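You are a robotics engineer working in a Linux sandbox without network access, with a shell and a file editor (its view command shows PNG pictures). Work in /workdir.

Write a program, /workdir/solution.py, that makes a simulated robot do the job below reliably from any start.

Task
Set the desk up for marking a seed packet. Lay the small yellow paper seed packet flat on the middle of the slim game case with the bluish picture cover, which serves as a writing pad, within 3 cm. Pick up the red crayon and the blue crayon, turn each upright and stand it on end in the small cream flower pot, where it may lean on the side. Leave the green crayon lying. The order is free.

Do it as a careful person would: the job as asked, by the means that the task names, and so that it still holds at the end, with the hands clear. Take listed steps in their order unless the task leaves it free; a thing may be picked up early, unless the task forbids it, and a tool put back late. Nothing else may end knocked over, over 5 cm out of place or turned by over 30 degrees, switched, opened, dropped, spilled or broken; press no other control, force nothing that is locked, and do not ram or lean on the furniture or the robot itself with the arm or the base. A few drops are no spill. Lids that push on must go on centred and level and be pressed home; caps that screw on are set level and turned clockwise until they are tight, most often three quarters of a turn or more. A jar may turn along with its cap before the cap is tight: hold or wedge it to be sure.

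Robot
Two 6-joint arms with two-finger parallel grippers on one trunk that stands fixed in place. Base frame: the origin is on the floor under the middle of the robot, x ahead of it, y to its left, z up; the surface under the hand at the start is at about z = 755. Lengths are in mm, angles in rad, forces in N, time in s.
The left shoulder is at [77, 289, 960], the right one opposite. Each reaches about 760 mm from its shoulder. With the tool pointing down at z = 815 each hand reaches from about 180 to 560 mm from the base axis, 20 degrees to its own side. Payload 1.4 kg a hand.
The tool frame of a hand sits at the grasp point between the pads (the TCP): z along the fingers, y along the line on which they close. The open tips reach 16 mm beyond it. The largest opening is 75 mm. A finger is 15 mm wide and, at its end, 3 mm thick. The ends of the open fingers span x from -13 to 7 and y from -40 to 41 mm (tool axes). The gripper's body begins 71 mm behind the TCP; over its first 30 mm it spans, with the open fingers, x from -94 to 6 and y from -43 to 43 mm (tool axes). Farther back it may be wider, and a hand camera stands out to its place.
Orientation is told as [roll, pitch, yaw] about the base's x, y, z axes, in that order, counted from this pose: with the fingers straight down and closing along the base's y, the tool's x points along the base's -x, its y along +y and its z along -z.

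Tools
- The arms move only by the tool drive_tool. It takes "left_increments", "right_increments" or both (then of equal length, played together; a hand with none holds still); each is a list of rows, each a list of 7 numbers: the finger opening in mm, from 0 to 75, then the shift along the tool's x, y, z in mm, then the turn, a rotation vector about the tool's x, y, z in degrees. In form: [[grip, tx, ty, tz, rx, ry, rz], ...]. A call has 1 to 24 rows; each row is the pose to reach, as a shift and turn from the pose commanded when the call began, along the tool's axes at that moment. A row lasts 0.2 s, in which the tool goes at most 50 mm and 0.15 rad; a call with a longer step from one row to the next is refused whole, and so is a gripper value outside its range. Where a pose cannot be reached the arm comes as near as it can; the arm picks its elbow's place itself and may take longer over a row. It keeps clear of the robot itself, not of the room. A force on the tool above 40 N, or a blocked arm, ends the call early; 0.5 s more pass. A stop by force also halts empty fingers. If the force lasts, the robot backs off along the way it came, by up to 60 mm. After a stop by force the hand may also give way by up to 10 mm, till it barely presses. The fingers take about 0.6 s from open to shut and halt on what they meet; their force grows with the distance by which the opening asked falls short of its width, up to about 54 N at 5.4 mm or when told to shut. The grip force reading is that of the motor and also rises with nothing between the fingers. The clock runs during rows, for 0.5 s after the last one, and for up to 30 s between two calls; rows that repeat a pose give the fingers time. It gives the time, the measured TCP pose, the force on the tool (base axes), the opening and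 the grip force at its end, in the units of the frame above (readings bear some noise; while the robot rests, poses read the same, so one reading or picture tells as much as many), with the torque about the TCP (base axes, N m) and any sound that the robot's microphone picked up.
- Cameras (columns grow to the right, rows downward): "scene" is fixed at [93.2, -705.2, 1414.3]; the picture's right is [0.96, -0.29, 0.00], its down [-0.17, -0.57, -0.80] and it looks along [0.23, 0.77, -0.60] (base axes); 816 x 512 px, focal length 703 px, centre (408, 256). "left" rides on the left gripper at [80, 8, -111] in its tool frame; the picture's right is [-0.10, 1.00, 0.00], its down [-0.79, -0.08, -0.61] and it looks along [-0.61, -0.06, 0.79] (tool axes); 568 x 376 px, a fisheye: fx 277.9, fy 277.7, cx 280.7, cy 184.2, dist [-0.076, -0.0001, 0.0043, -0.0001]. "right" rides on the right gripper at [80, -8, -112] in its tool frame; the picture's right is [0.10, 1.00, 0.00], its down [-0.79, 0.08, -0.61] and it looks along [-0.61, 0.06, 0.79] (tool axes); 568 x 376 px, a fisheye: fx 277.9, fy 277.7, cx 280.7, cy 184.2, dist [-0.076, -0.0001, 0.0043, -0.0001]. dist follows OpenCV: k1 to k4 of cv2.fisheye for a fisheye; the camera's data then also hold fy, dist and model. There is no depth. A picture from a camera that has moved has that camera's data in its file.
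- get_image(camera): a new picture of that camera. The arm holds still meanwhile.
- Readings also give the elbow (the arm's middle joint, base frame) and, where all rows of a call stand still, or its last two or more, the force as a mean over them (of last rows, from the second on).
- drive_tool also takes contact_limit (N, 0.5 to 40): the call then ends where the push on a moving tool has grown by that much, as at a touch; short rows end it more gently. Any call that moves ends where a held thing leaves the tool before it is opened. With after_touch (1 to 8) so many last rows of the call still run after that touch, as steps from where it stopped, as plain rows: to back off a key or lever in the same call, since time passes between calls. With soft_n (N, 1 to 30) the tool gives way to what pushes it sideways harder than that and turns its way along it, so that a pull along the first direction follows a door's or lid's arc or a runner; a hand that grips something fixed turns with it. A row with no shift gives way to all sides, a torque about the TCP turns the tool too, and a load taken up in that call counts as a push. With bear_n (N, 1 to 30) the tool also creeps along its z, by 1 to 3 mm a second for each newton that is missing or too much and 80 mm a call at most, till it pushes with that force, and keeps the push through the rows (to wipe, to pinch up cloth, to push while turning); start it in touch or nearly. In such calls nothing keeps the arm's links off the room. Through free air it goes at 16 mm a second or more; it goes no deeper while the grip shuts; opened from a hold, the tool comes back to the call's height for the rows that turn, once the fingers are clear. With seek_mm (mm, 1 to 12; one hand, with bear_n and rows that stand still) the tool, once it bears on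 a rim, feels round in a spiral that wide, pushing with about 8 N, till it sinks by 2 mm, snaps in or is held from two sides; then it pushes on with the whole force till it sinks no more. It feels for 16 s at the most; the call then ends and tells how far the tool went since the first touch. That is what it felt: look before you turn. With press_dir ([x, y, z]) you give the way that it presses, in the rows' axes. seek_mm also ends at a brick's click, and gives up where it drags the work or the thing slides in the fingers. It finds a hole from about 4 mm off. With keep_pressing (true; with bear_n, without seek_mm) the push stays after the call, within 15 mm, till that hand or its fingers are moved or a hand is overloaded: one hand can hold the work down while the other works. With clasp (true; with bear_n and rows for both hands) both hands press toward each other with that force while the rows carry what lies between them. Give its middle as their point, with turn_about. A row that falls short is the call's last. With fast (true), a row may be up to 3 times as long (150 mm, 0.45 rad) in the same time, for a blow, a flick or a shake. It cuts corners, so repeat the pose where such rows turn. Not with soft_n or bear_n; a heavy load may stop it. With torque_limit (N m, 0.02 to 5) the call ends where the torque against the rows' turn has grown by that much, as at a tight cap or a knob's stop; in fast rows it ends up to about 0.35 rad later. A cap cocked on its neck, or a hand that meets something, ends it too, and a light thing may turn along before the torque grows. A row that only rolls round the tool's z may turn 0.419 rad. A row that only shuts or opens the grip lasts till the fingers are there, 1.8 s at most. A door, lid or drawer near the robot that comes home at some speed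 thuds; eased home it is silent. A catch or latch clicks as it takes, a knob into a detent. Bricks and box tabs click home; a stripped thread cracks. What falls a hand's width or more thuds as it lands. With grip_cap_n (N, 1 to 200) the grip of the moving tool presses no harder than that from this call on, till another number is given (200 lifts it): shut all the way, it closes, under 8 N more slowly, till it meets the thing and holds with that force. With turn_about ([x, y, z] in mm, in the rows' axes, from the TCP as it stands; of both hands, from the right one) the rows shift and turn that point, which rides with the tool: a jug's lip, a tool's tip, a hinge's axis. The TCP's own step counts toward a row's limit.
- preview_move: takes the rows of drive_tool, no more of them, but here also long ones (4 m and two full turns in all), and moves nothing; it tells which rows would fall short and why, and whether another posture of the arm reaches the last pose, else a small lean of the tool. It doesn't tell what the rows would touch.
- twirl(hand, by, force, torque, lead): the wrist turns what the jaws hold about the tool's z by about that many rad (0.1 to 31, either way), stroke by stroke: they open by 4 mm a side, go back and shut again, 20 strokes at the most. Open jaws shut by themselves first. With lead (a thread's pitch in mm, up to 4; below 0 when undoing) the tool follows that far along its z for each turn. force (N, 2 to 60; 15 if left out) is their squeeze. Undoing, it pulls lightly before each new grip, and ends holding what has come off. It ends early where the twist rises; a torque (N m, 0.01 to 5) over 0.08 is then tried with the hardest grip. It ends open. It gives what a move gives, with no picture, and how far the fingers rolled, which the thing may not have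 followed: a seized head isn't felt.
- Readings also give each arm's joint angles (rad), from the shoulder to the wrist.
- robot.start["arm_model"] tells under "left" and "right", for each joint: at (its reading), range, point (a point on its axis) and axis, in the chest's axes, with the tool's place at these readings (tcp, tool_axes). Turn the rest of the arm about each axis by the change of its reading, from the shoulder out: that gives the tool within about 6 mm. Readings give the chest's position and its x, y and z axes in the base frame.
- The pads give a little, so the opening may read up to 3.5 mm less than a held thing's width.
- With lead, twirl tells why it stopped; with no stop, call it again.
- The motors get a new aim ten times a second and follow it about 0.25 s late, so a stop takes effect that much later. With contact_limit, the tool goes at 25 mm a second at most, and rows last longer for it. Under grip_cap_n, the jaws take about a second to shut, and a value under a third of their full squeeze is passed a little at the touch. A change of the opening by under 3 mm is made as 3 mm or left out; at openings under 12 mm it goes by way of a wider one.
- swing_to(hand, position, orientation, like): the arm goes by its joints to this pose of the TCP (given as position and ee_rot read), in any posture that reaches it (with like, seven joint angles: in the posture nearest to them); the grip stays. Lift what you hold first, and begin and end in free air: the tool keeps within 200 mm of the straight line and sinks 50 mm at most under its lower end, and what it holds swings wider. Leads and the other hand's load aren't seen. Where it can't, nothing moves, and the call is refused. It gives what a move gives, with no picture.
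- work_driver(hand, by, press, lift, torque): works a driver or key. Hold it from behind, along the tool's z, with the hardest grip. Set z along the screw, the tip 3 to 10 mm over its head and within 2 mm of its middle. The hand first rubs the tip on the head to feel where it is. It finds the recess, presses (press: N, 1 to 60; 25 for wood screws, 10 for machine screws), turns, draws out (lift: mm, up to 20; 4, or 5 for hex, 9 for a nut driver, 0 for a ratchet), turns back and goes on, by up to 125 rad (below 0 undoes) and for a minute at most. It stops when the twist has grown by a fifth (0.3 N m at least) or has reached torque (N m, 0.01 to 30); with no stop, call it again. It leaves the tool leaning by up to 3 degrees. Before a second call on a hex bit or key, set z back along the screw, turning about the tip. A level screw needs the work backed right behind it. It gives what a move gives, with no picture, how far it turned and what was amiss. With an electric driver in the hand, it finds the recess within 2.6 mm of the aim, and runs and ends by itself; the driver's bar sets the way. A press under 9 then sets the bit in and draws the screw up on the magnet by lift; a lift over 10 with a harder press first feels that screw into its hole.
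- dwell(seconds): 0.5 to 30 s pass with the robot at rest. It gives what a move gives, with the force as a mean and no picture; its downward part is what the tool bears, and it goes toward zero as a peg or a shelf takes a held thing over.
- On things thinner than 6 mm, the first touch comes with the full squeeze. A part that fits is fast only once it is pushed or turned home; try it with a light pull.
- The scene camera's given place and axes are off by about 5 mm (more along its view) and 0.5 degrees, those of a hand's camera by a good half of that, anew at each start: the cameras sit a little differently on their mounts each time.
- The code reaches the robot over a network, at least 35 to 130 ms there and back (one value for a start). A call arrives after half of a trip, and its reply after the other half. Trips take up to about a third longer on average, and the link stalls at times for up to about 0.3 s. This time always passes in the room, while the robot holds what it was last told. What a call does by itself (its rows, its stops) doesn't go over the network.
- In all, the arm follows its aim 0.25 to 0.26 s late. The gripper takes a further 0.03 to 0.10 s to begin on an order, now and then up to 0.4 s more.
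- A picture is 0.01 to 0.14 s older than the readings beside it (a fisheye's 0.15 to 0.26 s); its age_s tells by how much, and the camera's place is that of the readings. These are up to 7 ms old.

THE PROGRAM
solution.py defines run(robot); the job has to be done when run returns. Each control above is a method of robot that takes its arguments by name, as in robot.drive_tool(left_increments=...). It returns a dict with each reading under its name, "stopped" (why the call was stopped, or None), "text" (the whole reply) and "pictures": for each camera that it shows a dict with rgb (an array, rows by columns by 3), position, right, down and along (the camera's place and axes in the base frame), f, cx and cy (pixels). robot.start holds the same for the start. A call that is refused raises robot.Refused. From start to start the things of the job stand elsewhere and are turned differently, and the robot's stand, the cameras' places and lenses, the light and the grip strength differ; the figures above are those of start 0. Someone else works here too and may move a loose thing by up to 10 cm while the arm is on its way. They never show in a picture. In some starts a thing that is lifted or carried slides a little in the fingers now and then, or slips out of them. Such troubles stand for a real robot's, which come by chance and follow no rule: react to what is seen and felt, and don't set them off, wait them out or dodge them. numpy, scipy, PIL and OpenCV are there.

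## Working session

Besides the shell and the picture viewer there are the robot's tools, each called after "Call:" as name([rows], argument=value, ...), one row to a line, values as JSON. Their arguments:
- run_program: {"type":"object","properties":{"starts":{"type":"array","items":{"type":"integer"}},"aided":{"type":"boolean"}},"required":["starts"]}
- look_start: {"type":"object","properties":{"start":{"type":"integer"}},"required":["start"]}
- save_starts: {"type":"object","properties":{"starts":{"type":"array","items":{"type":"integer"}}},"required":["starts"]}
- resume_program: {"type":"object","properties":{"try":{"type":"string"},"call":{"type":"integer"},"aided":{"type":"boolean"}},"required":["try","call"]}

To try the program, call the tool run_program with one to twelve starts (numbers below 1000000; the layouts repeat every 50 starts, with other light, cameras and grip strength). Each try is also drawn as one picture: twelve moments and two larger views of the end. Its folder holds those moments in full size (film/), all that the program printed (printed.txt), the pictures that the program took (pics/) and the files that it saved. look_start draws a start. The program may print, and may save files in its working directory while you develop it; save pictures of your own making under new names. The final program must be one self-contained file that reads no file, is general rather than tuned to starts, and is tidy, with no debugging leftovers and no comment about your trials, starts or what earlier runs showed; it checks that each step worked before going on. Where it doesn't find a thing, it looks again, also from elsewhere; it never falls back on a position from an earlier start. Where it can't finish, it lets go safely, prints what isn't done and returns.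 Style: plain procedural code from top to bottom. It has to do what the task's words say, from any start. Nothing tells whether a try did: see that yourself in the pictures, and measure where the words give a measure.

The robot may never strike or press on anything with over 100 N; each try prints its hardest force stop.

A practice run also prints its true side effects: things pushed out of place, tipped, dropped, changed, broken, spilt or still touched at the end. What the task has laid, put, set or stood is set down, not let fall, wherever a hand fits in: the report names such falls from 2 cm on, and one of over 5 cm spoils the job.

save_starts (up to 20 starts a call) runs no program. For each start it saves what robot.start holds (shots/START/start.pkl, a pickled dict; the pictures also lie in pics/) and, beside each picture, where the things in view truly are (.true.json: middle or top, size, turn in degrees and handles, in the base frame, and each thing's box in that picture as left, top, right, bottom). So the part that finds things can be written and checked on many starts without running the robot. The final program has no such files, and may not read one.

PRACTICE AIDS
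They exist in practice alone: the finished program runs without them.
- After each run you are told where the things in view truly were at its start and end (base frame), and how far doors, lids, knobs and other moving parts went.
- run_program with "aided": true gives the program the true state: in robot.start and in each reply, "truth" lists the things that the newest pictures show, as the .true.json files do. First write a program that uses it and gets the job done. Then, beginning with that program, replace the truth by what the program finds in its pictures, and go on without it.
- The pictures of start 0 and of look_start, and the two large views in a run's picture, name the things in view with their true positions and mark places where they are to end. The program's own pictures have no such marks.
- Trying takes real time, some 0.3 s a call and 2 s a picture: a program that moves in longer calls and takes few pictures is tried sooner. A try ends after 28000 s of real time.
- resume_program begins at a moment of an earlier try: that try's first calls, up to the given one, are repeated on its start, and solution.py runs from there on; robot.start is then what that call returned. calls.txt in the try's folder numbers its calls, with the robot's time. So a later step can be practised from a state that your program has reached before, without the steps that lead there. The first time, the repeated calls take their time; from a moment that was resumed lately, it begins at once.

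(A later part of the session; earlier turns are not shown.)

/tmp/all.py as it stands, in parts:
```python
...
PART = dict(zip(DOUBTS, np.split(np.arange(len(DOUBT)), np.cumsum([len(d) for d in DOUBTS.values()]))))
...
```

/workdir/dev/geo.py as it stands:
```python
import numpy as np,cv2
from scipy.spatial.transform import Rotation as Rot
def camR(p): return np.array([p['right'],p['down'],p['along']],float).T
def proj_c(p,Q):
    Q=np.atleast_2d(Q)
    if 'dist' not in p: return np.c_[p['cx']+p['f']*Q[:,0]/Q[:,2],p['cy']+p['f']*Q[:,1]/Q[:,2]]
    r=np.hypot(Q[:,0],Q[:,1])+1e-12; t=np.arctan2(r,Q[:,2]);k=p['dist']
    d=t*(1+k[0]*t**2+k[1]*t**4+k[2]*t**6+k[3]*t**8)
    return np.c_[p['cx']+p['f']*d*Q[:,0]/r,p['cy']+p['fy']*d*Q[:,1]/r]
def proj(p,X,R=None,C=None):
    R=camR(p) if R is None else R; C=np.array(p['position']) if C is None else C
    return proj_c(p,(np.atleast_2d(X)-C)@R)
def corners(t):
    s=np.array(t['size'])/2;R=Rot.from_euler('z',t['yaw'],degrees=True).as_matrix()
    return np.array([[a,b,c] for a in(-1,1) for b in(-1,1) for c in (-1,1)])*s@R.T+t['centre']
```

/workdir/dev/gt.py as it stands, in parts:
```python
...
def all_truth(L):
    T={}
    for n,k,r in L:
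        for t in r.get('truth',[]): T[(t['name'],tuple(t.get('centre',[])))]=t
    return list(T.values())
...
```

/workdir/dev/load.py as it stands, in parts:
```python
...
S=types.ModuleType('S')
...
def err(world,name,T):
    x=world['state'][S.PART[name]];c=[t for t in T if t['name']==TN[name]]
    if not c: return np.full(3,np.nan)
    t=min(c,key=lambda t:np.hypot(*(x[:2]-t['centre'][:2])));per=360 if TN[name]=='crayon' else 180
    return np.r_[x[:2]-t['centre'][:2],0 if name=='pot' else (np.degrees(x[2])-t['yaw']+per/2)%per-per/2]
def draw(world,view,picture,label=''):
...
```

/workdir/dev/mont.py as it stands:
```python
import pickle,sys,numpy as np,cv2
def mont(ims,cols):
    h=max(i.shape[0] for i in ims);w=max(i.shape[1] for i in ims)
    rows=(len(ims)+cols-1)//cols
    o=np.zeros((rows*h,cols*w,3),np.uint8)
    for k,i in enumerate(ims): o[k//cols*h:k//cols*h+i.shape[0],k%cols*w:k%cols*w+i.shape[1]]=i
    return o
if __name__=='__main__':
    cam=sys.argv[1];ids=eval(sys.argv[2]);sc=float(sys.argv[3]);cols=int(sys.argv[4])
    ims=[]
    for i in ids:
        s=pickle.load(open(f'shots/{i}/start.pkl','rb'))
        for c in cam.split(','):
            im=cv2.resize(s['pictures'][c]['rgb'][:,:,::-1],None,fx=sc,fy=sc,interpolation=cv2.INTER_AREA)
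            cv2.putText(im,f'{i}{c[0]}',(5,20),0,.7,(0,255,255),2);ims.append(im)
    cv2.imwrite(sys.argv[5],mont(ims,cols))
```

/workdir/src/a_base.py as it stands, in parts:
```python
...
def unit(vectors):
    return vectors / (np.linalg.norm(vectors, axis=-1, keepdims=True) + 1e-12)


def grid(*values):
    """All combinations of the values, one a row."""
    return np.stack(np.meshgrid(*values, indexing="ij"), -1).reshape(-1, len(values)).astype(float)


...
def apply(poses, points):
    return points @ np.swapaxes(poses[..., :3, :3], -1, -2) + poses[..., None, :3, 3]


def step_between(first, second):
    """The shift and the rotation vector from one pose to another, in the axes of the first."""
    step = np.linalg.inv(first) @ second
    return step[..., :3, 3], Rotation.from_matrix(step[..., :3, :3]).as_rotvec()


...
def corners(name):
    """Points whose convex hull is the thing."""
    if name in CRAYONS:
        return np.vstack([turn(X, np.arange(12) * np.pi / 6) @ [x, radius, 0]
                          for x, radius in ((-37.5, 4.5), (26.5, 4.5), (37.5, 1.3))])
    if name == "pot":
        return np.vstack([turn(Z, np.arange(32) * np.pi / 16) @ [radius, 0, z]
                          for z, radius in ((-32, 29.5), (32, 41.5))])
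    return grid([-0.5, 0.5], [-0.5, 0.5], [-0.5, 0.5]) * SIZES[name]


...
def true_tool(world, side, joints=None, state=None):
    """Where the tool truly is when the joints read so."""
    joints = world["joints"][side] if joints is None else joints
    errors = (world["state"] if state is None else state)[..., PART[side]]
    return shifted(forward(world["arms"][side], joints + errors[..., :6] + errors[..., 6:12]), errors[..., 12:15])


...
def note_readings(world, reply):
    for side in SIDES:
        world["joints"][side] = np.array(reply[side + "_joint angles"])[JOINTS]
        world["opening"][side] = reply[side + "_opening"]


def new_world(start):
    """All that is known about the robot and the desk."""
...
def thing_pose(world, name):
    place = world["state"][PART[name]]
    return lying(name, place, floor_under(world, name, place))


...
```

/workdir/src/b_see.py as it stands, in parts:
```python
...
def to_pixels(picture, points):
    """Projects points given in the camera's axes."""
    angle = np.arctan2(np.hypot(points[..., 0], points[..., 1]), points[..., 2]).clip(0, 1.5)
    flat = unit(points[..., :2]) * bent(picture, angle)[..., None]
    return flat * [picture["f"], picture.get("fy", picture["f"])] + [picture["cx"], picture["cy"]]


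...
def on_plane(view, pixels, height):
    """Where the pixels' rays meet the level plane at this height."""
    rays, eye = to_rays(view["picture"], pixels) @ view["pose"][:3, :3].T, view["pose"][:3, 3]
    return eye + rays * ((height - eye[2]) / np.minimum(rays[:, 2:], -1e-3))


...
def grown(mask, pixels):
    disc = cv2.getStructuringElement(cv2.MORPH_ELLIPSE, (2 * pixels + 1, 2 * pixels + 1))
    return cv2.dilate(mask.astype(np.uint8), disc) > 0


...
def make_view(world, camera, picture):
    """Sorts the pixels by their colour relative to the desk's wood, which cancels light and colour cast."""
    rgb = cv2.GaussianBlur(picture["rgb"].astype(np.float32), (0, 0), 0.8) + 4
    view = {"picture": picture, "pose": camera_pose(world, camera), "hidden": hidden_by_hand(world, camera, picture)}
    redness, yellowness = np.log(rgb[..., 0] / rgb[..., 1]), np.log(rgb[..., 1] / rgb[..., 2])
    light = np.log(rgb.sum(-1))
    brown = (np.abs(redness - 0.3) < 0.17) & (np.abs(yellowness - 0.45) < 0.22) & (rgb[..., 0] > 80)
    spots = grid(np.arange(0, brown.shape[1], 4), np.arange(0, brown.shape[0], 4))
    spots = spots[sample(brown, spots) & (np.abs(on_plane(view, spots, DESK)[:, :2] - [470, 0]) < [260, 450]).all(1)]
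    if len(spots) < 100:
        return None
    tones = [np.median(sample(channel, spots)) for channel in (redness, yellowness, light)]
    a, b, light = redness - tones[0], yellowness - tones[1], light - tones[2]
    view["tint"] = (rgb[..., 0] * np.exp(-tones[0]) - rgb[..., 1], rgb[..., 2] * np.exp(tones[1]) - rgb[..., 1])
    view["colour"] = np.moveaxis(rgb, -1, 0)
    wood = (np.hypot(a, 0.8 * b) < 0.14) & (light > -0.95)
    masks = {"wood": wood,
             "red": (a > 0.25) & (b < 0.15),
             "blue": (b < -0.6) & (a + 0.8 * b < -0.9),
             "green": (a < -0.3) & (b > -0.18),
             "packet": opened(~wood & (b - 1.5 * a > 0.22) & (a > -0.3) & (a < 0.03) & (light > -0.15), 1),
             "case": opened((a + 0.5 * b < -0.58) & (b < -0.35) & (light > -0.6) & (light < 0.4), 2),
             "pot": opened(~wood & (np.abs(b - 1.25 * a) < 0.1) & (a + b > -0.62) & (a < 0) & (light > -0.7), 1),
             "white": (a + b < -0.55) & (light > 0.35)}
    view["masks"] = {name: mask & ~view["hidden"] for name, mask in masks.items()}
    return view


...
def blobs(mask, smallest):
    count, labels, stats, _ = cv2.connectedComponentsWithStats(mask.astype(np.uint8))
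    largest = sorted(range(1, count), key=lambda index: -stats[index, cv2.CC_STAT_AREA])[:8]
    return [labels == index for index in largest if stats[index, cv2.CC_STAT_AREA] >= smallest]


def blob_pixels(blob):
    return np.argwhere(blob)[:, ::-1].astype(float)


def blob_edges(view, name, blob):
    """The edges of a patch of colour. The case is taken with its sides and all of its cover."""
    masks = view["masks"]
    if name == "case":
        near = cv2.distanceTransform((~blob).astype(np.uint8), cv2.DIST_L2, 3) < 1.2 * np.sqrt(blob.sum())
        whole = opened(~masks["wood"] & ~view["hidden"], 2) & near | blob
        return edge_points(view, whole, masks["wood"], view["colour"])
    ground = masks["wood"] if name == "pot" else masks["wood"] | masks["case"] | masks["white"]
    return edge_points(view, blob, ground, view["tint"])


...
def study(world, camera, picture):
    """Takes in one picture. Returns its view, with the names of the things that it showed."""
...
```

```bash
cd /workdir; cat > dev/t_log.py <<'E'
from load import *
from mont import mont
from gt import all_truth
import time
d=sys.argv[1];L=pickle.load(open(d+'/log.pkl','rb'));T=all_truth(L);w=S.new_world(L[0][2]);D=[];V=[]
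def one(c,p):
    if c!='scene': pre=S.true_tool(w,c)
    v=S.study(w,c,p);D.append(cv2.resize(draw(w,v,p,str(len(D))),(568,376),interpolation=cv2.INTER_AREA))
    if not v: print('none');return
    V.append((v,{n:S.thing_pose(w,n) for n in w['found']}))
    ch='' if c=='scene' else np.r_[S.step_between(pre,S.true_tool(w,c))[0],np.degrees(S.step_between(pre,S.true_tool(w,c))[1])]
    print(len(D)-1,c[0],' '.join(f"{n[:3]}{x['cover']:.2f}{'' if n in v['seen'] else 'X'}" for n,x in v['sightings'].items() if x),f"cost {w['dev'][0]:.0f}",w['dev'][1] or '',ch,[round(x['tip_vote']) for n,x in v['sightings'].items() if x and 'tip_vote' in x])
for c in('scene','left','right'): one(c,L[0][2]['pictures'][c])
for n,k,r in L[1:]:
    if 'right_position' in r: S.note_readings(w,r)
    if n=='get_image': one(k['camera'],r['pictures'][k['camera']])
print(*[f"{n[:3]}{err(w,n,T)}" if n in w['found'] else f'NO-{n}' for n in S.SIZES])
for h in S.SIDES: x=w['state'][S.PART[h]];print(h,np.degrees(x[:6]),x[12:15],np.degrees(x[15:18]),x[18:])
ids=eval(sys.argv[2]) if len(sys.argv)>2 else range(12)
cv2.imwrite('/tmp/a.png',mont([D[i] for i in ids],3));pickle.dump(V,open('/tmp/views.pkl','wb'))
cv2.imwrite('/tmp/b.png',cv2.resize(cv2.applyColorMap((w['heights'][::-1,::-1]*2.8).astype(np.uint8),cv2.COLORMAP_JET),None,fx=3,fy=3,interpolation=0))
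E
python3 dev/t_log.py runs/004_start1
```

```text
0 s red1.04 blu1.08 gre1.08 pac0.94 cas0.83 pot0.93 cost -2 {'green', 'case', 'packet', 'red', 'blue', 'pot'}  [-11, 9, -2]
1 l red1.00 blu0.78 gre1.07 pac1.06 cas0.33 cost 6 {'red'} [-1.   8.9 10.2 -0.8  1.1  2.7] [17, -8, 14]
2 r red1.11 blu0.90 gre0.99 pac1.05 cas0.52 pot0.54 cost 12  [ 1.8 11.2  2.1 -2.7 -2.9  2.3] [7, 0, 3]
3 s red1.03 blu1.08 gre1.11 pac0.94 cas1.12 pot0.95 cost 24   [9, 11, 3]
4 r red0.35X blu1.01 gre0.52X pac0.59 cas1.00 cost 5  [ 3.1 -0.8  2.5  0.3  0.2 -0.3] [54, 5, 15]
5 r blu0.90 gre1.08 cost -1  [ 0.1 -0.4  2.3  0.   0.2 -0.1] [8, 13]
6 r red1.09 gre1.03 pac1.01 cost 5  [-1.1 -0.3 -1.1 -0.3 -0.3  0.5] [32, 6]
7 r red0.88 blu0.97 gre0.97 cost 0  [-1.6 -1.6  1.   0.4  0.1 -0.1] [22, -5, 15]
8 r red0.85 blu0.97 gre0.98 pac0.30 cost -0  [-0.8 -0.5  0.3  0.2 -0.   0.2] [25, 13, 23]
9 s red1.00 blu1.07 gre1.11 pac0.96 cas1.07 pot0.94 cost 18   [7, 11, 7]
10 r red0.84 blu0.97 gre0.98 cost 4  [-1.1 -0.5  1.1  0.2  0.1  0.1] [32, 7, 14]
11 r cas0.91 cost 3  [ 0.2 -1.4 -4.6  0.7  0.1 -0.1] []
12 r blu0.90 gre0.88 cas0.89 pot0.52 cost 14  [ 1.4 -2.3  1.5 -0.   0.   0.2] [7, 1]
13 r red0.31 pac0.90 cas0.75 pot0.78 cost 40  [-1.1  1.1  0.1  0.2  0.7  1.1] [19]
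14 r red0.35X blu0.88 gre0.40 pac0.32 cas0.94 cost 23  [ 1.8 -1.   0.3  0.4  0.4 -0.8] [56, 9, 15]
15 r red0.42X blu0.88 gre0.37X pac0.35 cas0.94 cost 9  [-0.5 -0.5 -0.9 -0.   0.1  0. ] [63, 6, 23]
16 s red0.91 blu1.08 gre0.84 pac0.95 cas1.10 pot0.99 cost 14   [9, 10, 0]
17 r red0.41X blu0.89 gre0.36X pac0.36 cas0.94 cost 8  [ 0.1  0.6  0.2  0.   0.  -0.1] [54, 4, 15]
18 r red0.90 blu0.81 gre0.98 pac1.08 cost 2  [-1.6  2.   2.8 -0.5 -0.2  0.2] [26, 26, 3]
19 r red0.30 blu0.80 gre0.76 pot0.53 cost 14 {'green'} [ 3.  -0.7 -3.1 -0.2  0.3 -1.3] [42, 3, 18]
20 r red0.87 blu0.87 gre1.02 pac0.52X cas0.30 cost 20 {'blue'} [ 1.3  2.9  3.8 -0.5  0.2 -0.5] [37, 9, 31]
21 r red1.05 pac1.00 cas0.91 cost 27  [-0.5 -0.4 -4.5  0.9 -0.4  1.5] [12]
22 r red1.02 pac0.91 cas0.90 cost 25  [ 0.5 -0.2 -0.3 -0.   0.1  0. ] [26]
23 s red1.00 blu1.08 gre1.11 pac0.97 cas1.10 pot0.99 cost 9 {'green', 'blue'}  [9, 11, 3]
24 r red1.03 pac0.96 cas0.90 cost 16  [-0.9 -0.4  0.1  0.1 -0.2  0.1] [22]
25 r blu0.77 gre0.98 pot0.97 cost 2  [-1.1  0.3  6.9 -0.6 -0.2 -0.8] [-1, 1]
26 r red0.89 blu1.00 gre1.09 pac0.70 cas0.39 pot0.91 cost 41  [-2.9  2.4 -5.8  0.2  0.6  0.6] [12, 0, -6]
27 r red0.99 blu0.90 gre0.51 pac0.56 cost 14  [-1.1 -0.5 -1.5  0.   0.2  0.1] [43, 0, -3]
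28 r red0.58 pac0.77 cost 19  [-4.6 -0.6  4.8  0.2 -0.7  0.3] [12]
29 r red0.69 pac0.68 cost 11  [-0.2 -0.2 -0.2  0.2 -0.2  0. ] [19]
30 s blu1.08 gre1.08 pac0.93 cas0.81 pot0.93 cost 5   [11, 5]
31 r red0.56 pac0.73 cost 10  [-0.3  0.4  0.2 -0.  -0.1 -0.1] [13]
32 l red1.09 blu0.54 gre0.48 pac0.89 cas0.39 cost 60  [-2.6 -2.8 -0.4 -0.3  0.3  0.2] [48, 18, 15]
33 l gre0.53X cas0.90 pot0.88 cost 15 {'case'} [-3.4  5.4 -5.  -0.3 -0.  -0.8] [-1]
34 l red1.02 blu0.84 pac0.80 pot0.74 cost 20  [ 0.5  2.   4.  -0.1  0.4  1.2] [46, 18]
35 l red0.81 blu0.81 gre0.70 cas0.54X cost 19 {'blue'} [ 2.1  4.2 -8.6 -1.  -0.2  0.1] [30, 33, 62]
36 l red0.62 blu0.75 gre0.63 cas0.55X cost 5  [ 0.4 -0.1 -0.7  0.  -0.   0.2] [25, 39, 59]
37 s red1.03 blu0.98 gre1.09 pac0.94 cas1.12 pot0.98 cost 11 {'blue', 'case'}  [11, 7, 4]
38 l red0.78 blu0.85 gre0.71 cas0.56X cost -0 {'blue'} [-0.1  0.9 -0.4 -0.1  0.  -0.1] [27, -2, 58]
39 l red0.56 blu0.83 gre1.05 pac1.03 cas0.37 cost 26 {'blue'} [-3.1 -0.2 11.7  0.5  0.5 -0.5] [9, 9, 50]
40 l red0.66 pac1.00 cost 6  [ 2.3 -4.9 -0.7  0.8  0.6 -0.2] [7]
41 l red0.91 blu0.93 pac0.86 cas0.32 pot0.91 cost 2  [-2.  -1.9  0.4  0.4 -0.4 -0.2] [0, 23]
42 l red0.56 pac0.78 cas0.63 pot0.71 cost 20 {'case'} [-1.6 -0.3 -2.  -0.3 -0.2  0.1] [32]
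43 l red0.57 pac0.56 cas0.56 pot0.58 cost 21  [-0.6 -0.  -0.8 -0.3  0.1 -0.3] [36]
44 s red1.04 blu0.98 gre0.87 pac0.91 cas1.13 pot0.97 cost 20 {'case'}  [10, -10, 4]
45 l red0.59 pac0.70 cas0.60X pot0.64 cost 12  [ 0.3 -0.2  1.5  0.3 -0.   0.3] [28]
46 l cas0.85 cost 1  [ 1.9  1.9 -0.6 -0.4  0.4  0.3] []
47 l red1.05 blu0.82 gre1.10 pac1.11 cas0.39 pot0.82 cost 15  [-3.2 -0.1  3.5 -0.  -0.5 -0.6] [18, 18, 30]
48 l red1.01 pac1.10 cas0.81 pot0.55 cost 31  [ 3.2  1.6  0.7 -0.3  0.7 -0.1] [27]
49 l red0.39X pac1.08 cas0.67 cost 7  [-0.2 -0.3 -3.7  0.2 -0.3  0.2] [26]
50 l red0.42X pac1.08 cas0.69 cost 9  [ 0.9  1.  -0.5  0.  -0.1 -0.1] [39]
51 s red1.04 blu1.07 gre0.93 pac0.93 cas1.08 pot0.94 cost 31   [10, -11, -2]
52 l red0.39X pac1.09 cas0.71 cost 6  [-0.1 -0.4  0.2  0.2 -0.1  0.1] [37]
53 l cas0.68 pot0.77 cost 20 {'case'} [-1.8 -2.4 -3.2  0.1 -0.8  0.4] []
54 l blu1.01 gre0.84 cas0.31 pot0.86 cost 21  [ 0.1  1.6  2.1  0.   0.5 -0.5] [13, 14]
55 l blu0.88 gre0.34 pac0.97 cas0.79 cost 16 {'case'} [ 0.6  2.  -0.1 -0.1  0.2 -0. ] [-22, 7]
56 l red0.79 blu0.42 pac1.00 pot0.40 cost 16  [-3.4 -2.1 -1.1 -0.6 -0.4 -0.1] [14, 19]
57 l red0.84 blu0.37 pac1.01 pot0.37 cost 15  [-0.5 -0.  -0.2 -0.1 -0.1  0. ] [25, 30]
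58 s red1.04 blu1.07 gre0.50 pac0.95 cas0.99 pot0.99 cost 55   [7, 10, -3]
59 l red0.79 blu0.55X pac1.00 pot0.39 cost 9  [ 0.2  0.7  0.8  0.1 -0.   0.1] [15, 21]
red[5.2 2.3 0.2] blu[ 4.3 -2.5  0.1] gre[ 0.3 -2.8  0. ] pac[ 5.3 -2.5  0.2] cas[ 5.8 -2.4  0.6] pot[ 5.4 -2.   0. ]
left [-0.6  0.9 -0.7  0.7  1.9 -3.1] [ 2.7 -5.7 -2.7] [ 0.2 -0.2 -0.1] [-0.1  1.1  1.8]
right [-0.8 -0.7  0.6 -4.2 -0.1  1.5] [-14.2   2.1  -4.5] [-0.  -0.2 -0.2] [ 1.8 -1.   1. ]
```

View /tmp/b.png

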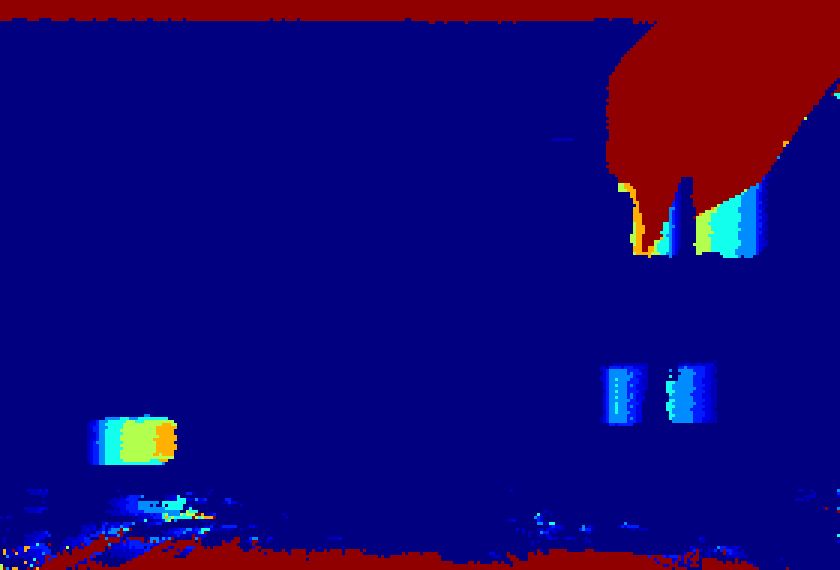

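```bash
cd /workdir; cat > dev/t_shape.py <<'E'
from load import *
from mont import mont
V=pickle.load(open('/tmp/views.pkl','rb'));out=[]
C=[]
for v,P in V:
    for n in S.CRAYONS:
        if n in v['seen'] and v['sightings'][n]['cover']>.75:
            d=v['pose'][:3,3]-P[n][:3,3];C.append((np.linalg.norm(d)/v['picture']['f'],n,v,v['sightings'][n]['pose']))
for name in S.CRAYONS:
  for d,n,v,T in sorted([c for c in C if c[1]==name],key=lambda c:c[0])[:4]:
    g=S.grid(np.arange(-14,14,.125),np.arange(-50,50,.125))[:,::-1];u=S.to_pixels(v['picture'],S.apply(np.linalg.inv(v['pose'])@T,np.c_[g,0*g[:,0]])).reshape(224,800,2).astype(np.float32)
    o=cv2.remap(v['picture']['rgb'][:,:,::-1].copy(),u,None,cv2.INTER_CUBIC);m=cv2.remap(v['masks'][n].astype(np.uint8),u,None,0)
    cv2.drawContours(o,cv2.findContours(m,0,1)[0],-1,(0,255,255),1)
    cv2.polylines(o,[((np.array([[-37.5,4.5],[26.5,4.5],[37.5,1.3],[37.5,-1.3],[26.5,-4.5],[-37.5,-4.5]])+[50,14])*8).astype(np.int32)],True,(255,255,255),1)
    out.append(o)
cv2.imwrite('/tmp/a.png',mont(out,2))
E
python3 dev/t_shape.py
```

```text
(no output)
```

View /tmp/a.png

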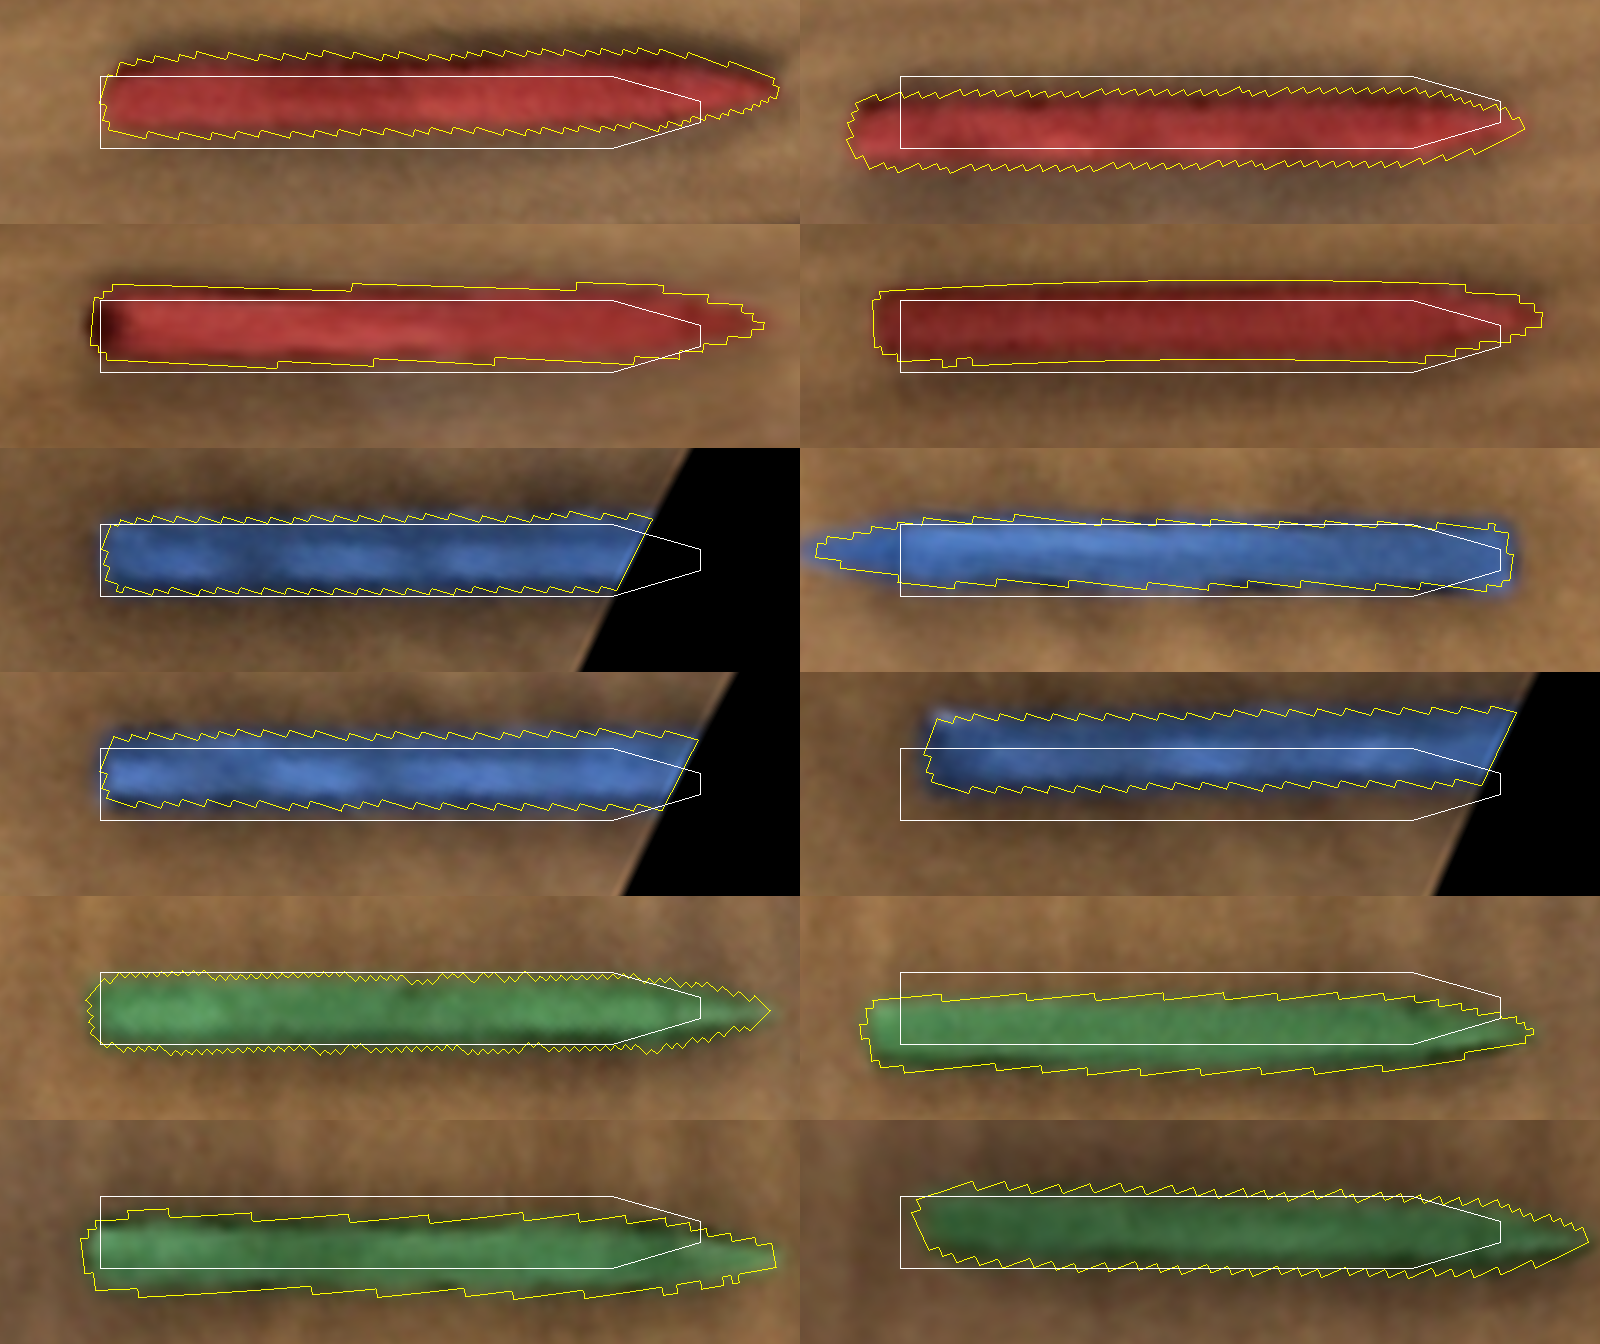

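```bash
cd /workdir; sed -i 's/((-37.5, 4.5), (26.5, 4.5), (37.5, 1.3))/((-37.5, 4.5), (35, 4.5), (47.5, 1.0))/' src/a_base.py
python3 - <<'E'
p='/workdir/src/b_see.py';s=open(p).read()
s=s.replace('''    ground = masks["wood"] if name == "pot"''','''    if name == "blue":
        blob = blob | grown(blob, 3) & masks["bluish"]
    ground = masks["wood"] if name == "pot"''')
s=s.replace('''             "green": (a''','''             "bluish": (b < -0.45) & (b < 1.1 * a),
             "green": (a''')
open(p,'w').write(s)
E
cat > dev/t_shape2.py <<'E'
from load import *
V=pickle.load(open('/tmp/views.pkl','rb'));o=np.full((900,1600,3),255,np.uint8)
for k,n in enumerate(S.CRAYONS):
  for v,P in V:
    if n in v['seen'] and v['sightings'][n]['cover']>.8 and np.linalg.norm(v['pose'][:3,3]-P[n][:3,3])<300:
        T=np.linalg.inv(P[n])@v['pose'];C=T[:3,3]
        if abs(C[0])>.6*np.linalg.norm(C): continue
        b=S.blobs(v['masks'][n],50);b=min(b,key=lambda b:np.linalg.norm(S.on_plane(v,S.blob_pixels(b),759).mean(0)-P[n][:3,3]))
        r=S.blob_edges(v,n,b)[0]@T[:3,:3].T;nn=S.unit(C*[0,1,1]);Q=C-r*((C@nn)/(r@nn))[:,None];y=Q@np.cross([1,0,0],nn)
        for a,b in zip(Q[:,0],y): cv2.circle(o,(int(700+a*15),int(150+300*k+b*15)),1,(0,0,0),-1)
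  for g in range(-45,60,5): cv2.line(o,(700+g*15,0),(700+g*15,900),(200,200,255) if g%10 else (0,0,255))
  for g in(-4.5,0,4.5): cv2.line(o,(0,int(150+300*k+g*15)),(1600,int(150+300*k+g*15)),(0,200,0))
cv2.imwrite('/tmp/a.png',o)
E
python3 dev/t_log.py runs/004_start1 | cut -c1-170;python3 dev/t_shape2.py
```

```text
0 s red0.99 blu1.08 gre0.99 pac0.94 cas0.83 pot0.93 cost -8 {'pot', 'blue', 'case', 'packet', 'red', 'green'}  [-7, 17, -8]
1 l red1.02 blu0.87 gre1.07 pac1.06 cas0.33 cost 4  [ 0.6 11.6  5.  -1.6  0.4  1.9] [33, 20, 43]
2 r red1.07 blu0.89 gre0.89 pac1.05 cas0.52 pot0.53X cost 6  [-0.7 12.3 -2.9 -2.4 -2.1  2. ] [18, 7, 3]
3 s red0.99 blu1.08 gre0.99 pac0.94 cas1.03 pot0.96 cost -0   [10, 19, 4]
4 r red0.32 blu1.03 gre0.47 pac0.59 cas1.00 cost 11  [ 4.  -1.6  6.7  0.3 -1.  -0.2] [54, 13, 15]
5 r blu0.93 gre1.09 cost -5  [ 0.6  0.2  0.2 -0.1  0.2 -0.2] [17, 43]
6 r red1.11 gre1.03 pac1.01 cost 3  [-1.4  0.8  0.5 -0.3 -0.3  0.5] [97, 19]
7 r red0.91 blu0.98 gre0.98 cost -6  [-0.2 -0.9 -0.   0.1  0.1 -0.2] [48, 17, 39]
8 r red0.89 blu1.00 gre0.99 pac0.30 cost -6  [ 0.1 -0.  -0.5  0.  -0.1 -0. ] [63, 30, 60]
9 s red0.97 blu1.07 gre1.01 pac0.96 cas1.07 pot0.94 cost -3   [6, 18, 7]
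10 r red0.87 blu1.00 gre0.98 cost -6  [-0.1  0.1  0.6  0.   0.   0. ] [57, 32, 34]
11 r cas0.91 cost 1  [ 0.4 -1.2  0.2  0.3  0.  -0. ] []
12 r blu0.94 gre0.86 cas0.89 pot0.52 cost -6  [ 0.8 -1.9 -0.3  0.   0.2  0.1] [20, 28]
13 r pac0.90 cas0.75 pot0.78 cost 15  [-0.   0.4  0.7  0.2  0.4  0.5] []
14 r red0.31 blu0.93 gre0.36 pac0.32 cas0.94 cost -0  [ 0.8 -0.1 -0.8  0.1  0.1 -0.6] [60, 17, 13]
15 r red0.37 blu0.91 gre0.34 pac0.35 cas0.94 cost 3  [-0.8 -0.9 -0.1 -0.  -0.   0.2] [69, 10, 23]
16 s red0.88 blu1.08 gre0.76 pac0.95 cas1.11 pot1.00 cost -6   [9, 18, 2]
17 r red0.36 blu0.94 gre0.33 pac0.36 cas0.94 cost -0  [ 0.3  0.6  0.1  0.   0.  -0.1] [57, 16, 14]
18 r red0.95 blu0.87 gre1.00 pac1.08 cost -1  [-2.4  1.8  2.8 -0.4 -0.3  0.1] [80, 47, 35]
19 r blu0.89 gre0.69 pot0.53 cost -1  [-1.  -0.4 -0.8  0.3 -0.2 -0.4] [17, 18]
20 r red0.89 blu0.89 gre1.03 pac0.53 cas0.30X cost -2  [ 0.5  0.9 -0.8 -0.2  0.4  0.2] [52, 23, 54]
21 r red1.03 pac1.00 cas0.91 cost 6  [ 1.4  0.4 -2.2  0.4  0.1 -0.1] [30]
22 r red1.03 pac0.91 cas0.90 cost 3  [ 0.2 -0.2  0.3  0.   0.   0. ] [45]
23 s red0.97 blu1.08 gre1.01 pac0.97 cas1.10 pot0.99 cost -4   [8, 18, 6]
24 r red1.02 pac0.96 cas0.90 cost 2  [-0.6 -0.2 -0.   0.1 -0.2  0.1] [38]
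25 r blu0.76 gre0.96 pot0.97 cost 7  [-1.1 -3.   5.7  0.1 -0.2 -0.3] [22, 15]
26 r red0.87 blu1.04 gre1.04 pac0.70 cas0.39 pot0.91 cost 15  [-2.   2.5 -5.9 -0.1  0.2  0.3] [16, 7, -1]
27 r red0.99 blu0.93 gre0.47 pac0.56 cost 1  [-0.6  0.2 -0.  -0.2  0.2  0.1] [52, 4, 2]
28 r red0.52 pac0.77 cost 1  [-2.6  0.7  1.1 -0.3 -0.5  0.4] [16]
29 r red0.62 pac0.68 cost 1  [-0.2 -0.2 -0.4  0.  -0.1  0. ] [15]
30 s blu1.08 gre1.01 pac0.94 cas0.81 pot0.93 cost -2   [20, 8]
31 r red0.50 pac0.73 cost 1  [-0.   0.2 -0.3 -0.1 -0.  -0.1] [12]
32 l red1.06 blu0.77 gre0.43 pac0.89 cas0.39 cost 4  [-1.5 -2.2  0.2  0.5  0.3  0.3] [43, 49, 13]
33 l gre0.50X cas0.91 pot0.88 cost 9 {'case'} [-2.5  2.2 -2.7 -0.2 -0.4 -0.5] [0]
34 l red1.05 blu0.85 pac0.80 pot0.74 cost 5  [ 0.7 -0.6  2.9 -0.   0.3  0.6] [100, 40]
35 l red0.74 blu0.77 gre0.63 cas0.54X cost 6  [ 0.6 -0.2 -0.2  0.1 -0.8 -0.5] [21, 62, 57]
36 l red0.56 blu0.70 gre0.56 cas0.54X cost 4  [-0.   0.1 -0.   0.1 -0.4  0. ] [30, 61, 71]
37 s red1.00 blu1.00 gre1.02 pac0.95 cas1.12 pot0.99 cost 21   [9, 15, 9]
38 l red0.71 blu0.78 gre0.63 cas0.55X cost 0  [ 0.1  0.5  0.  -0.  -0.  -0. ] [23, 31, 59]
39 l red0.50 blu0.87 gre1.05 pac1.03 cas0.36 cost 12  [-1.7  1.   1.7 -0.4 -0.4  0.3] [8, 66, 113]
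40 l red0.69 pac1.00 cost -0  [ 0.1 -2.8  1.1  0.6  0.  -0.6] [52]
41 l red0.84 blu1.01 pac0.86 cas0.32 pot0.91 cost 4  [-1.3 -0.  -2.2  0.1 -0.1  0.4] [5, 35]
42 l red0.58 pac0.78 cas0.63 pot0.71 cost 37  [-2.9 -2.4  1.  -0.5  0.5  0. ] [43]
43 l red0.60 pac0.56 cas0.56 pot0.58 cost 18  [-0.3  0.1 -0.9 -0.3  0.1 -0.3] [50]
44 s red1.01 blu1.01 gre0.79 pac0.92 cas1.13 pot0.97 cost -1 {'green'}  [7, 16, 0]
45 l red0.62 pac0.70 cas0.60 pot0.64 cost 22  [-0.4 -1.   1.2  0.1  0.   0.2] [47]
46 l cas0.85 cost 3  [0.3 2.4 0.7 0.  0.2 0.9] []
47 l red1.00 blu0.85 gre1.13 pac1.12 cas0.39 pot0.82 cost 15  [-0.8 -1.4 -0.3  0.2 -0.6 -0.9] [13, 47, 92]
48 l red1.02 pac1.10 cas0.80 pot0.55 cost 6  [ 1.8  1.5  0.  -0.4  0.4 -0.1] [42]
49 l red0.44 pac1.08 cas0.66 cost 1  [-0.1  0.8 -0.1 -0.1 -0.   0. ] [63]
50 l red0.49 pac1.08 cas0.69 cost 4  [ 0.4  0.9  0.1 -0.1  0.  -0.2] [74]
51 s red1.01 blu1.08 gre0.84 pac0.93 cas1.08 pot0.94 cost 15   [10, 17, 0]
52 l red0.44 pac1.09 cas0.71 cost 3  [-0.3 -0.5  0.3  0.2 -0.   0.1] [64]
53 l cas0.68 pot0.77 cost 35  [-0.2  0.7 -7.3  0.  -0.1  0.9] []
54 l blu1.08 gre0.86 cas0.31 pot0.86 cost 24  [-3.1 -2.6  5.7  0.7  0.3 -0.5] [75, 88]
55 l blu0.92 gre0.30 pac0.97 cas0.79 cost 4 {'case'} [ 1.2 -0.  -0.8 -0.   0.3  0. ] [32, 7]
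56 l red0.80 blu0.43 pac1.00 pot0.40 cost 14  [-0.7  0.1  0.6 -0.2  0.  -0.1] [38, 34]
57 l red0.86 blu0.39 pac1.01 pot0.37 cost 17  [-0.5  0.   0.1 -0.1 -0.   0. ] [42, 44]
58 s red1.01 blu1.08 gre0.45 pac0.95 cas0.99 pot0.99 cost 20   [6, 16, -1]
59 l red0.78 blu0.55 pac1.00 pot0.39 cost 8  [ 0.  -0.3  0.6 -0.   0.1 -0.1] [39, 31]
red[1.6 1.8 0.2] blu[3.4 2.8 0.3] gre[-0.3  2.4  0.2] pac[ 2.4 -0.2  0.3] cas[ 5.1 -0.4  0.6] pot[4.7 1.5 0. ]
left [ 0.1 -0.2  0.8  0.6  1.7 -2.5] [ 6.5 -1.  -1.6] [ 0.2  0.  -0.1] [1.7 1.2 2.5]
right [-0.   0.1  0.7 -5.3 -0.   2.2] [-16.6  -0.6   4. ] [-0.  -0.1 -0.1] [ 0.7 -1.8 -0. ]
```

View /tmp/a.png

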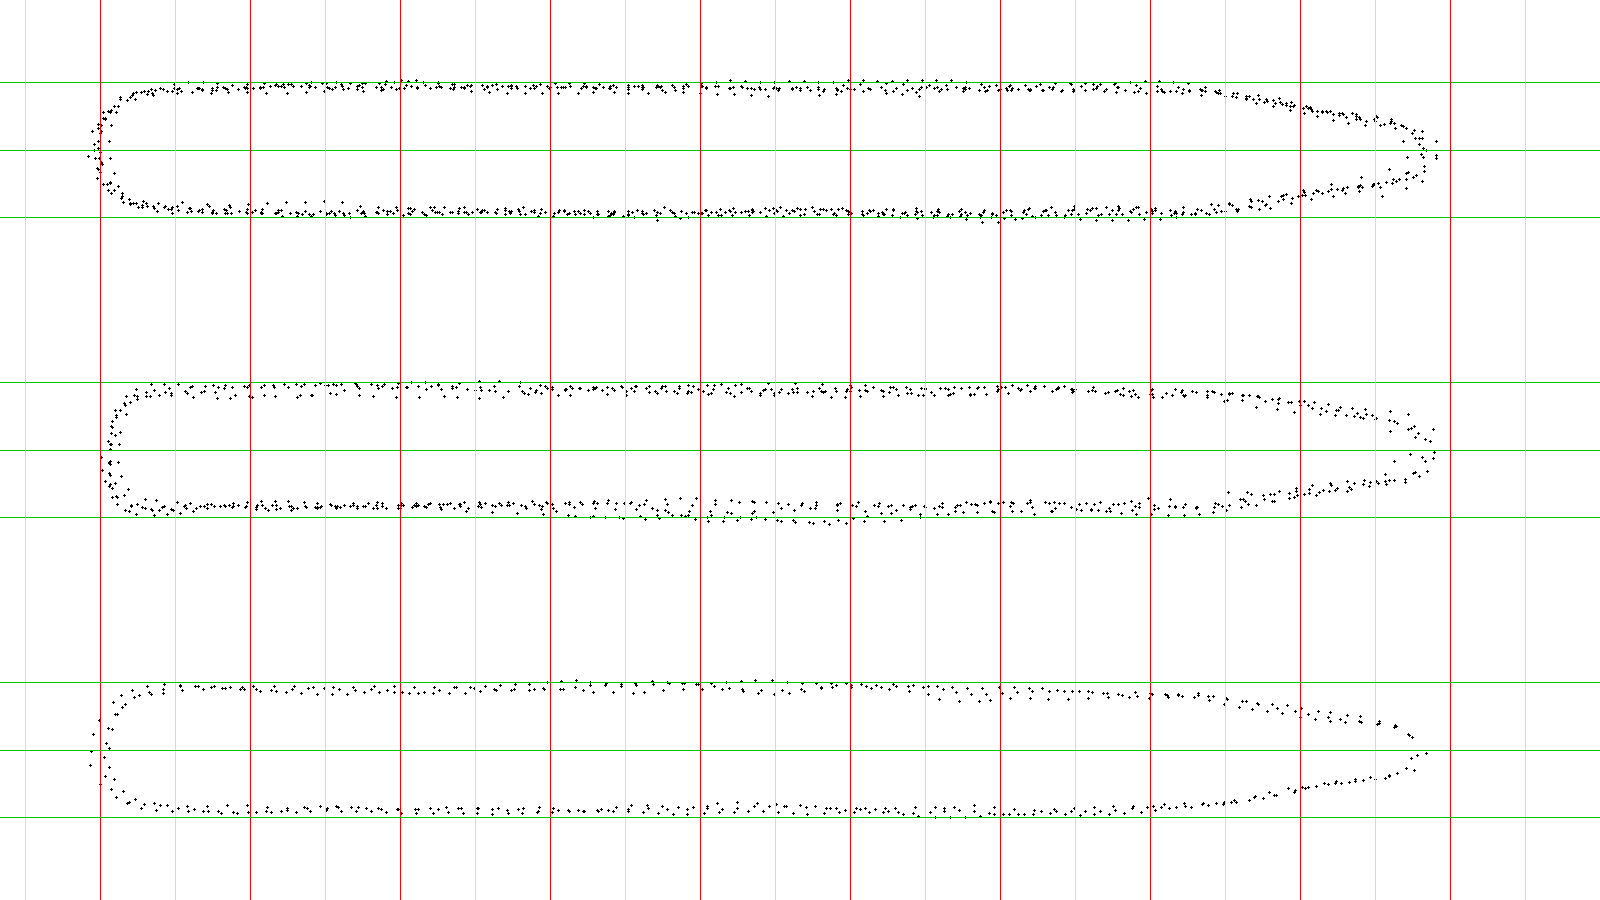

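```bash
cd /workdir; sed -i 's/((-37.5, 4.5), (35, 4.5), (47.5, 1.0))/((-37.5, 4.2), (34.5, 4.2), (49.5, 1.3))/' src/a_base.py; python3 dev/t_log.py runs/004_start1 "[32,33,35,42,46,47,53,54,55]" | cut -c1-170 | tail -32
```

```text
31 r red0.49 pac0.73 cost 1  [-0.   0.2 -0.5 -0.1 -0.  -0.1] [8]
32 l red1.04 blu0.77 gre0.41 pac0.89 cas0.39 cost 9  [-1.  -1.6  0.6  0.6  0.3  0.4] [41, 54, 17]
33 l gre0.51X cas0.90 pot0.88 cost 8 {'case'} [-2.4  1.2 -1.4 -0.1 -0.4 -0.5] [0]
34 l red1.03 blu0.84 pac0.80 pot0.74 cost 8  [ 0.8 -0.8  2.4  0.   0.4  0.5] [113, 33]
35 l red0.72 blu0.73 gre0.59 cas0.55X cost 3  [ 0.7 -0.6 -0.2  0.  -0.4 -0.5] [18, 65, 59]
36 l red0.54 blu0.66 gre0.53 cas0.54X cost 3  [ 0.   0.   0.1  0.1 -0.2  0.1] [25, 75, 74]
37 s red0.98 blu0.99 gre0.98 pac0.95 cas1.12 pot0.99 cost 25   [10, 14, 3]
38 l red0.69 blu0.74 gre0.59 cas0.55X cost 1  [ 0.1  0.4 -0.2 -0.1 -0.  -0.1] [20, 44, 58]
39 l red0.47 blu0.86 gre1.04 pac1.03 cas0.36 cost 16  [-1.4  0.4  0.7 -0.2 -0.4  0.3] [13, 73, 115]
40 l red0.68 pac1.00 cost 2  [ 0.5 -2.7  1.2  0.5 -0.  -0.5] [51]
41 l red0.80 blu1.00 pac0.86 cas0.32 pot0.91 cost 10  [-1.  -0.1 -1.6  0.2 -0.1  0.4] [6, 53]
42 l red0.57 pac0.78 cas0.63 pot0.71 cost 38  [-2.5 -1.4  1.7 -0.4  0.4  0. ] [40]
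43 l red0.59 pac0.56 cas0.56 pot0.58 cost 29  [-0.3  0.4 -0.6 -0.3  0.  -0.2] [42]
44 s red0.99 blu1.00 gre0.78 pac0.92 cas1.13 pot0.98 cost 26   [9, 17, 0]
45 l red0.61 pac0.70 cas0.60 pot0.64 cost 23  [-0.3 -1.   1.1  0.2  0.   0.2] [41]
46 l cas0.85 cost 4  [0.4 1.2 1.1 0.  0.2 0.9] []
47 l red0.96 blu0.84 gre1.10 pac1.12 cas0.39 pot0.82 cost 3  [ 0.4 -0.9 -1.6  0.2 -0.5 -0.8] [12, 48, 92]
48 l red1.01 pac1.10 cas0.80 pot0.55 cost 7  [ 1.4  0.5  0.2 -0.2  0.3 -0.1] [39]
49 l red0.44 pac1.08 cas0.66 cost 4  [-0.5  1.   0.5 -0.1 -0.  -0. ] [65]
50 l red0.49 pac1.08 cas0.69 cost 7  [ 0.3  0.9  0.1 -0.1  0.1 -0.1] [85]
51 s red1.00 blu1.07 gre0.83 pac0.93 cas1.08 pot0.94 cost 22   [11, 18, 2]
52 l red0.43 pac1.09 cas0.70 cost 4  [-0.3 -0.5  0.1  0.2 -0.   0.1] [68]
53 l cas0.68 pot0.77 cost 33  [-0.2  0.6 -6.7 -0.  -0.1  0.8] []
54 l blu1.07 gre0.86 cas0.31X pot0.86 cost 10  [-2.3 -3.1  4.6  0.3 -0.1 -0.7] [100, 98]
55 l blu0.91 pac0.97 cas0.79 cost 7 {'case'} [1.4 0.1 0.1 0.4 0.5 0.2] [28]
56 l red0.78 blu0.43 pac1.00 pot0.40 cost 18  [-0.4  0.6  0.6 -0.3  0.1 -0.1] [28, 27]
57 l red0.85 blu0.39 pac1.01 pot0.37 cost 20  [-0.4  0.2  0.2 -0.1 -0.   0. ] [37, 44]
58 s red1.00 blu1.07 gre0.44 pac0.95 cas0.97 pot0.99 cost 22   [8, 18, 2]
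59 l red0.76 blu0.55 pac1.00 pot0.39 cost 11  [-0.  -0.1  0.5  0.   0.  -0.1] [28, 32]
red[0.8 2.  0.3] blu[2.7 4.8 0.5] gre[0.4 5.1 0.4] pac[2.  0.7 0.4] cas[6.  0.7 0.7] pot[5.7 3.5 0. ]
left [ 0.1 -0.2  0.6  1.   1.7 -2.3] [ 6.7  0.5 -1.4] [ 0.   0.1 -0.1] [1.9 0.7 1.9]
right [ 0.2  0.3  0.5 -5.3 -0.   2.3] [-16.4  -1.    5.4] [ 0.  -0.1 -0.1] [ 0.8 -2.  -0.7]
```

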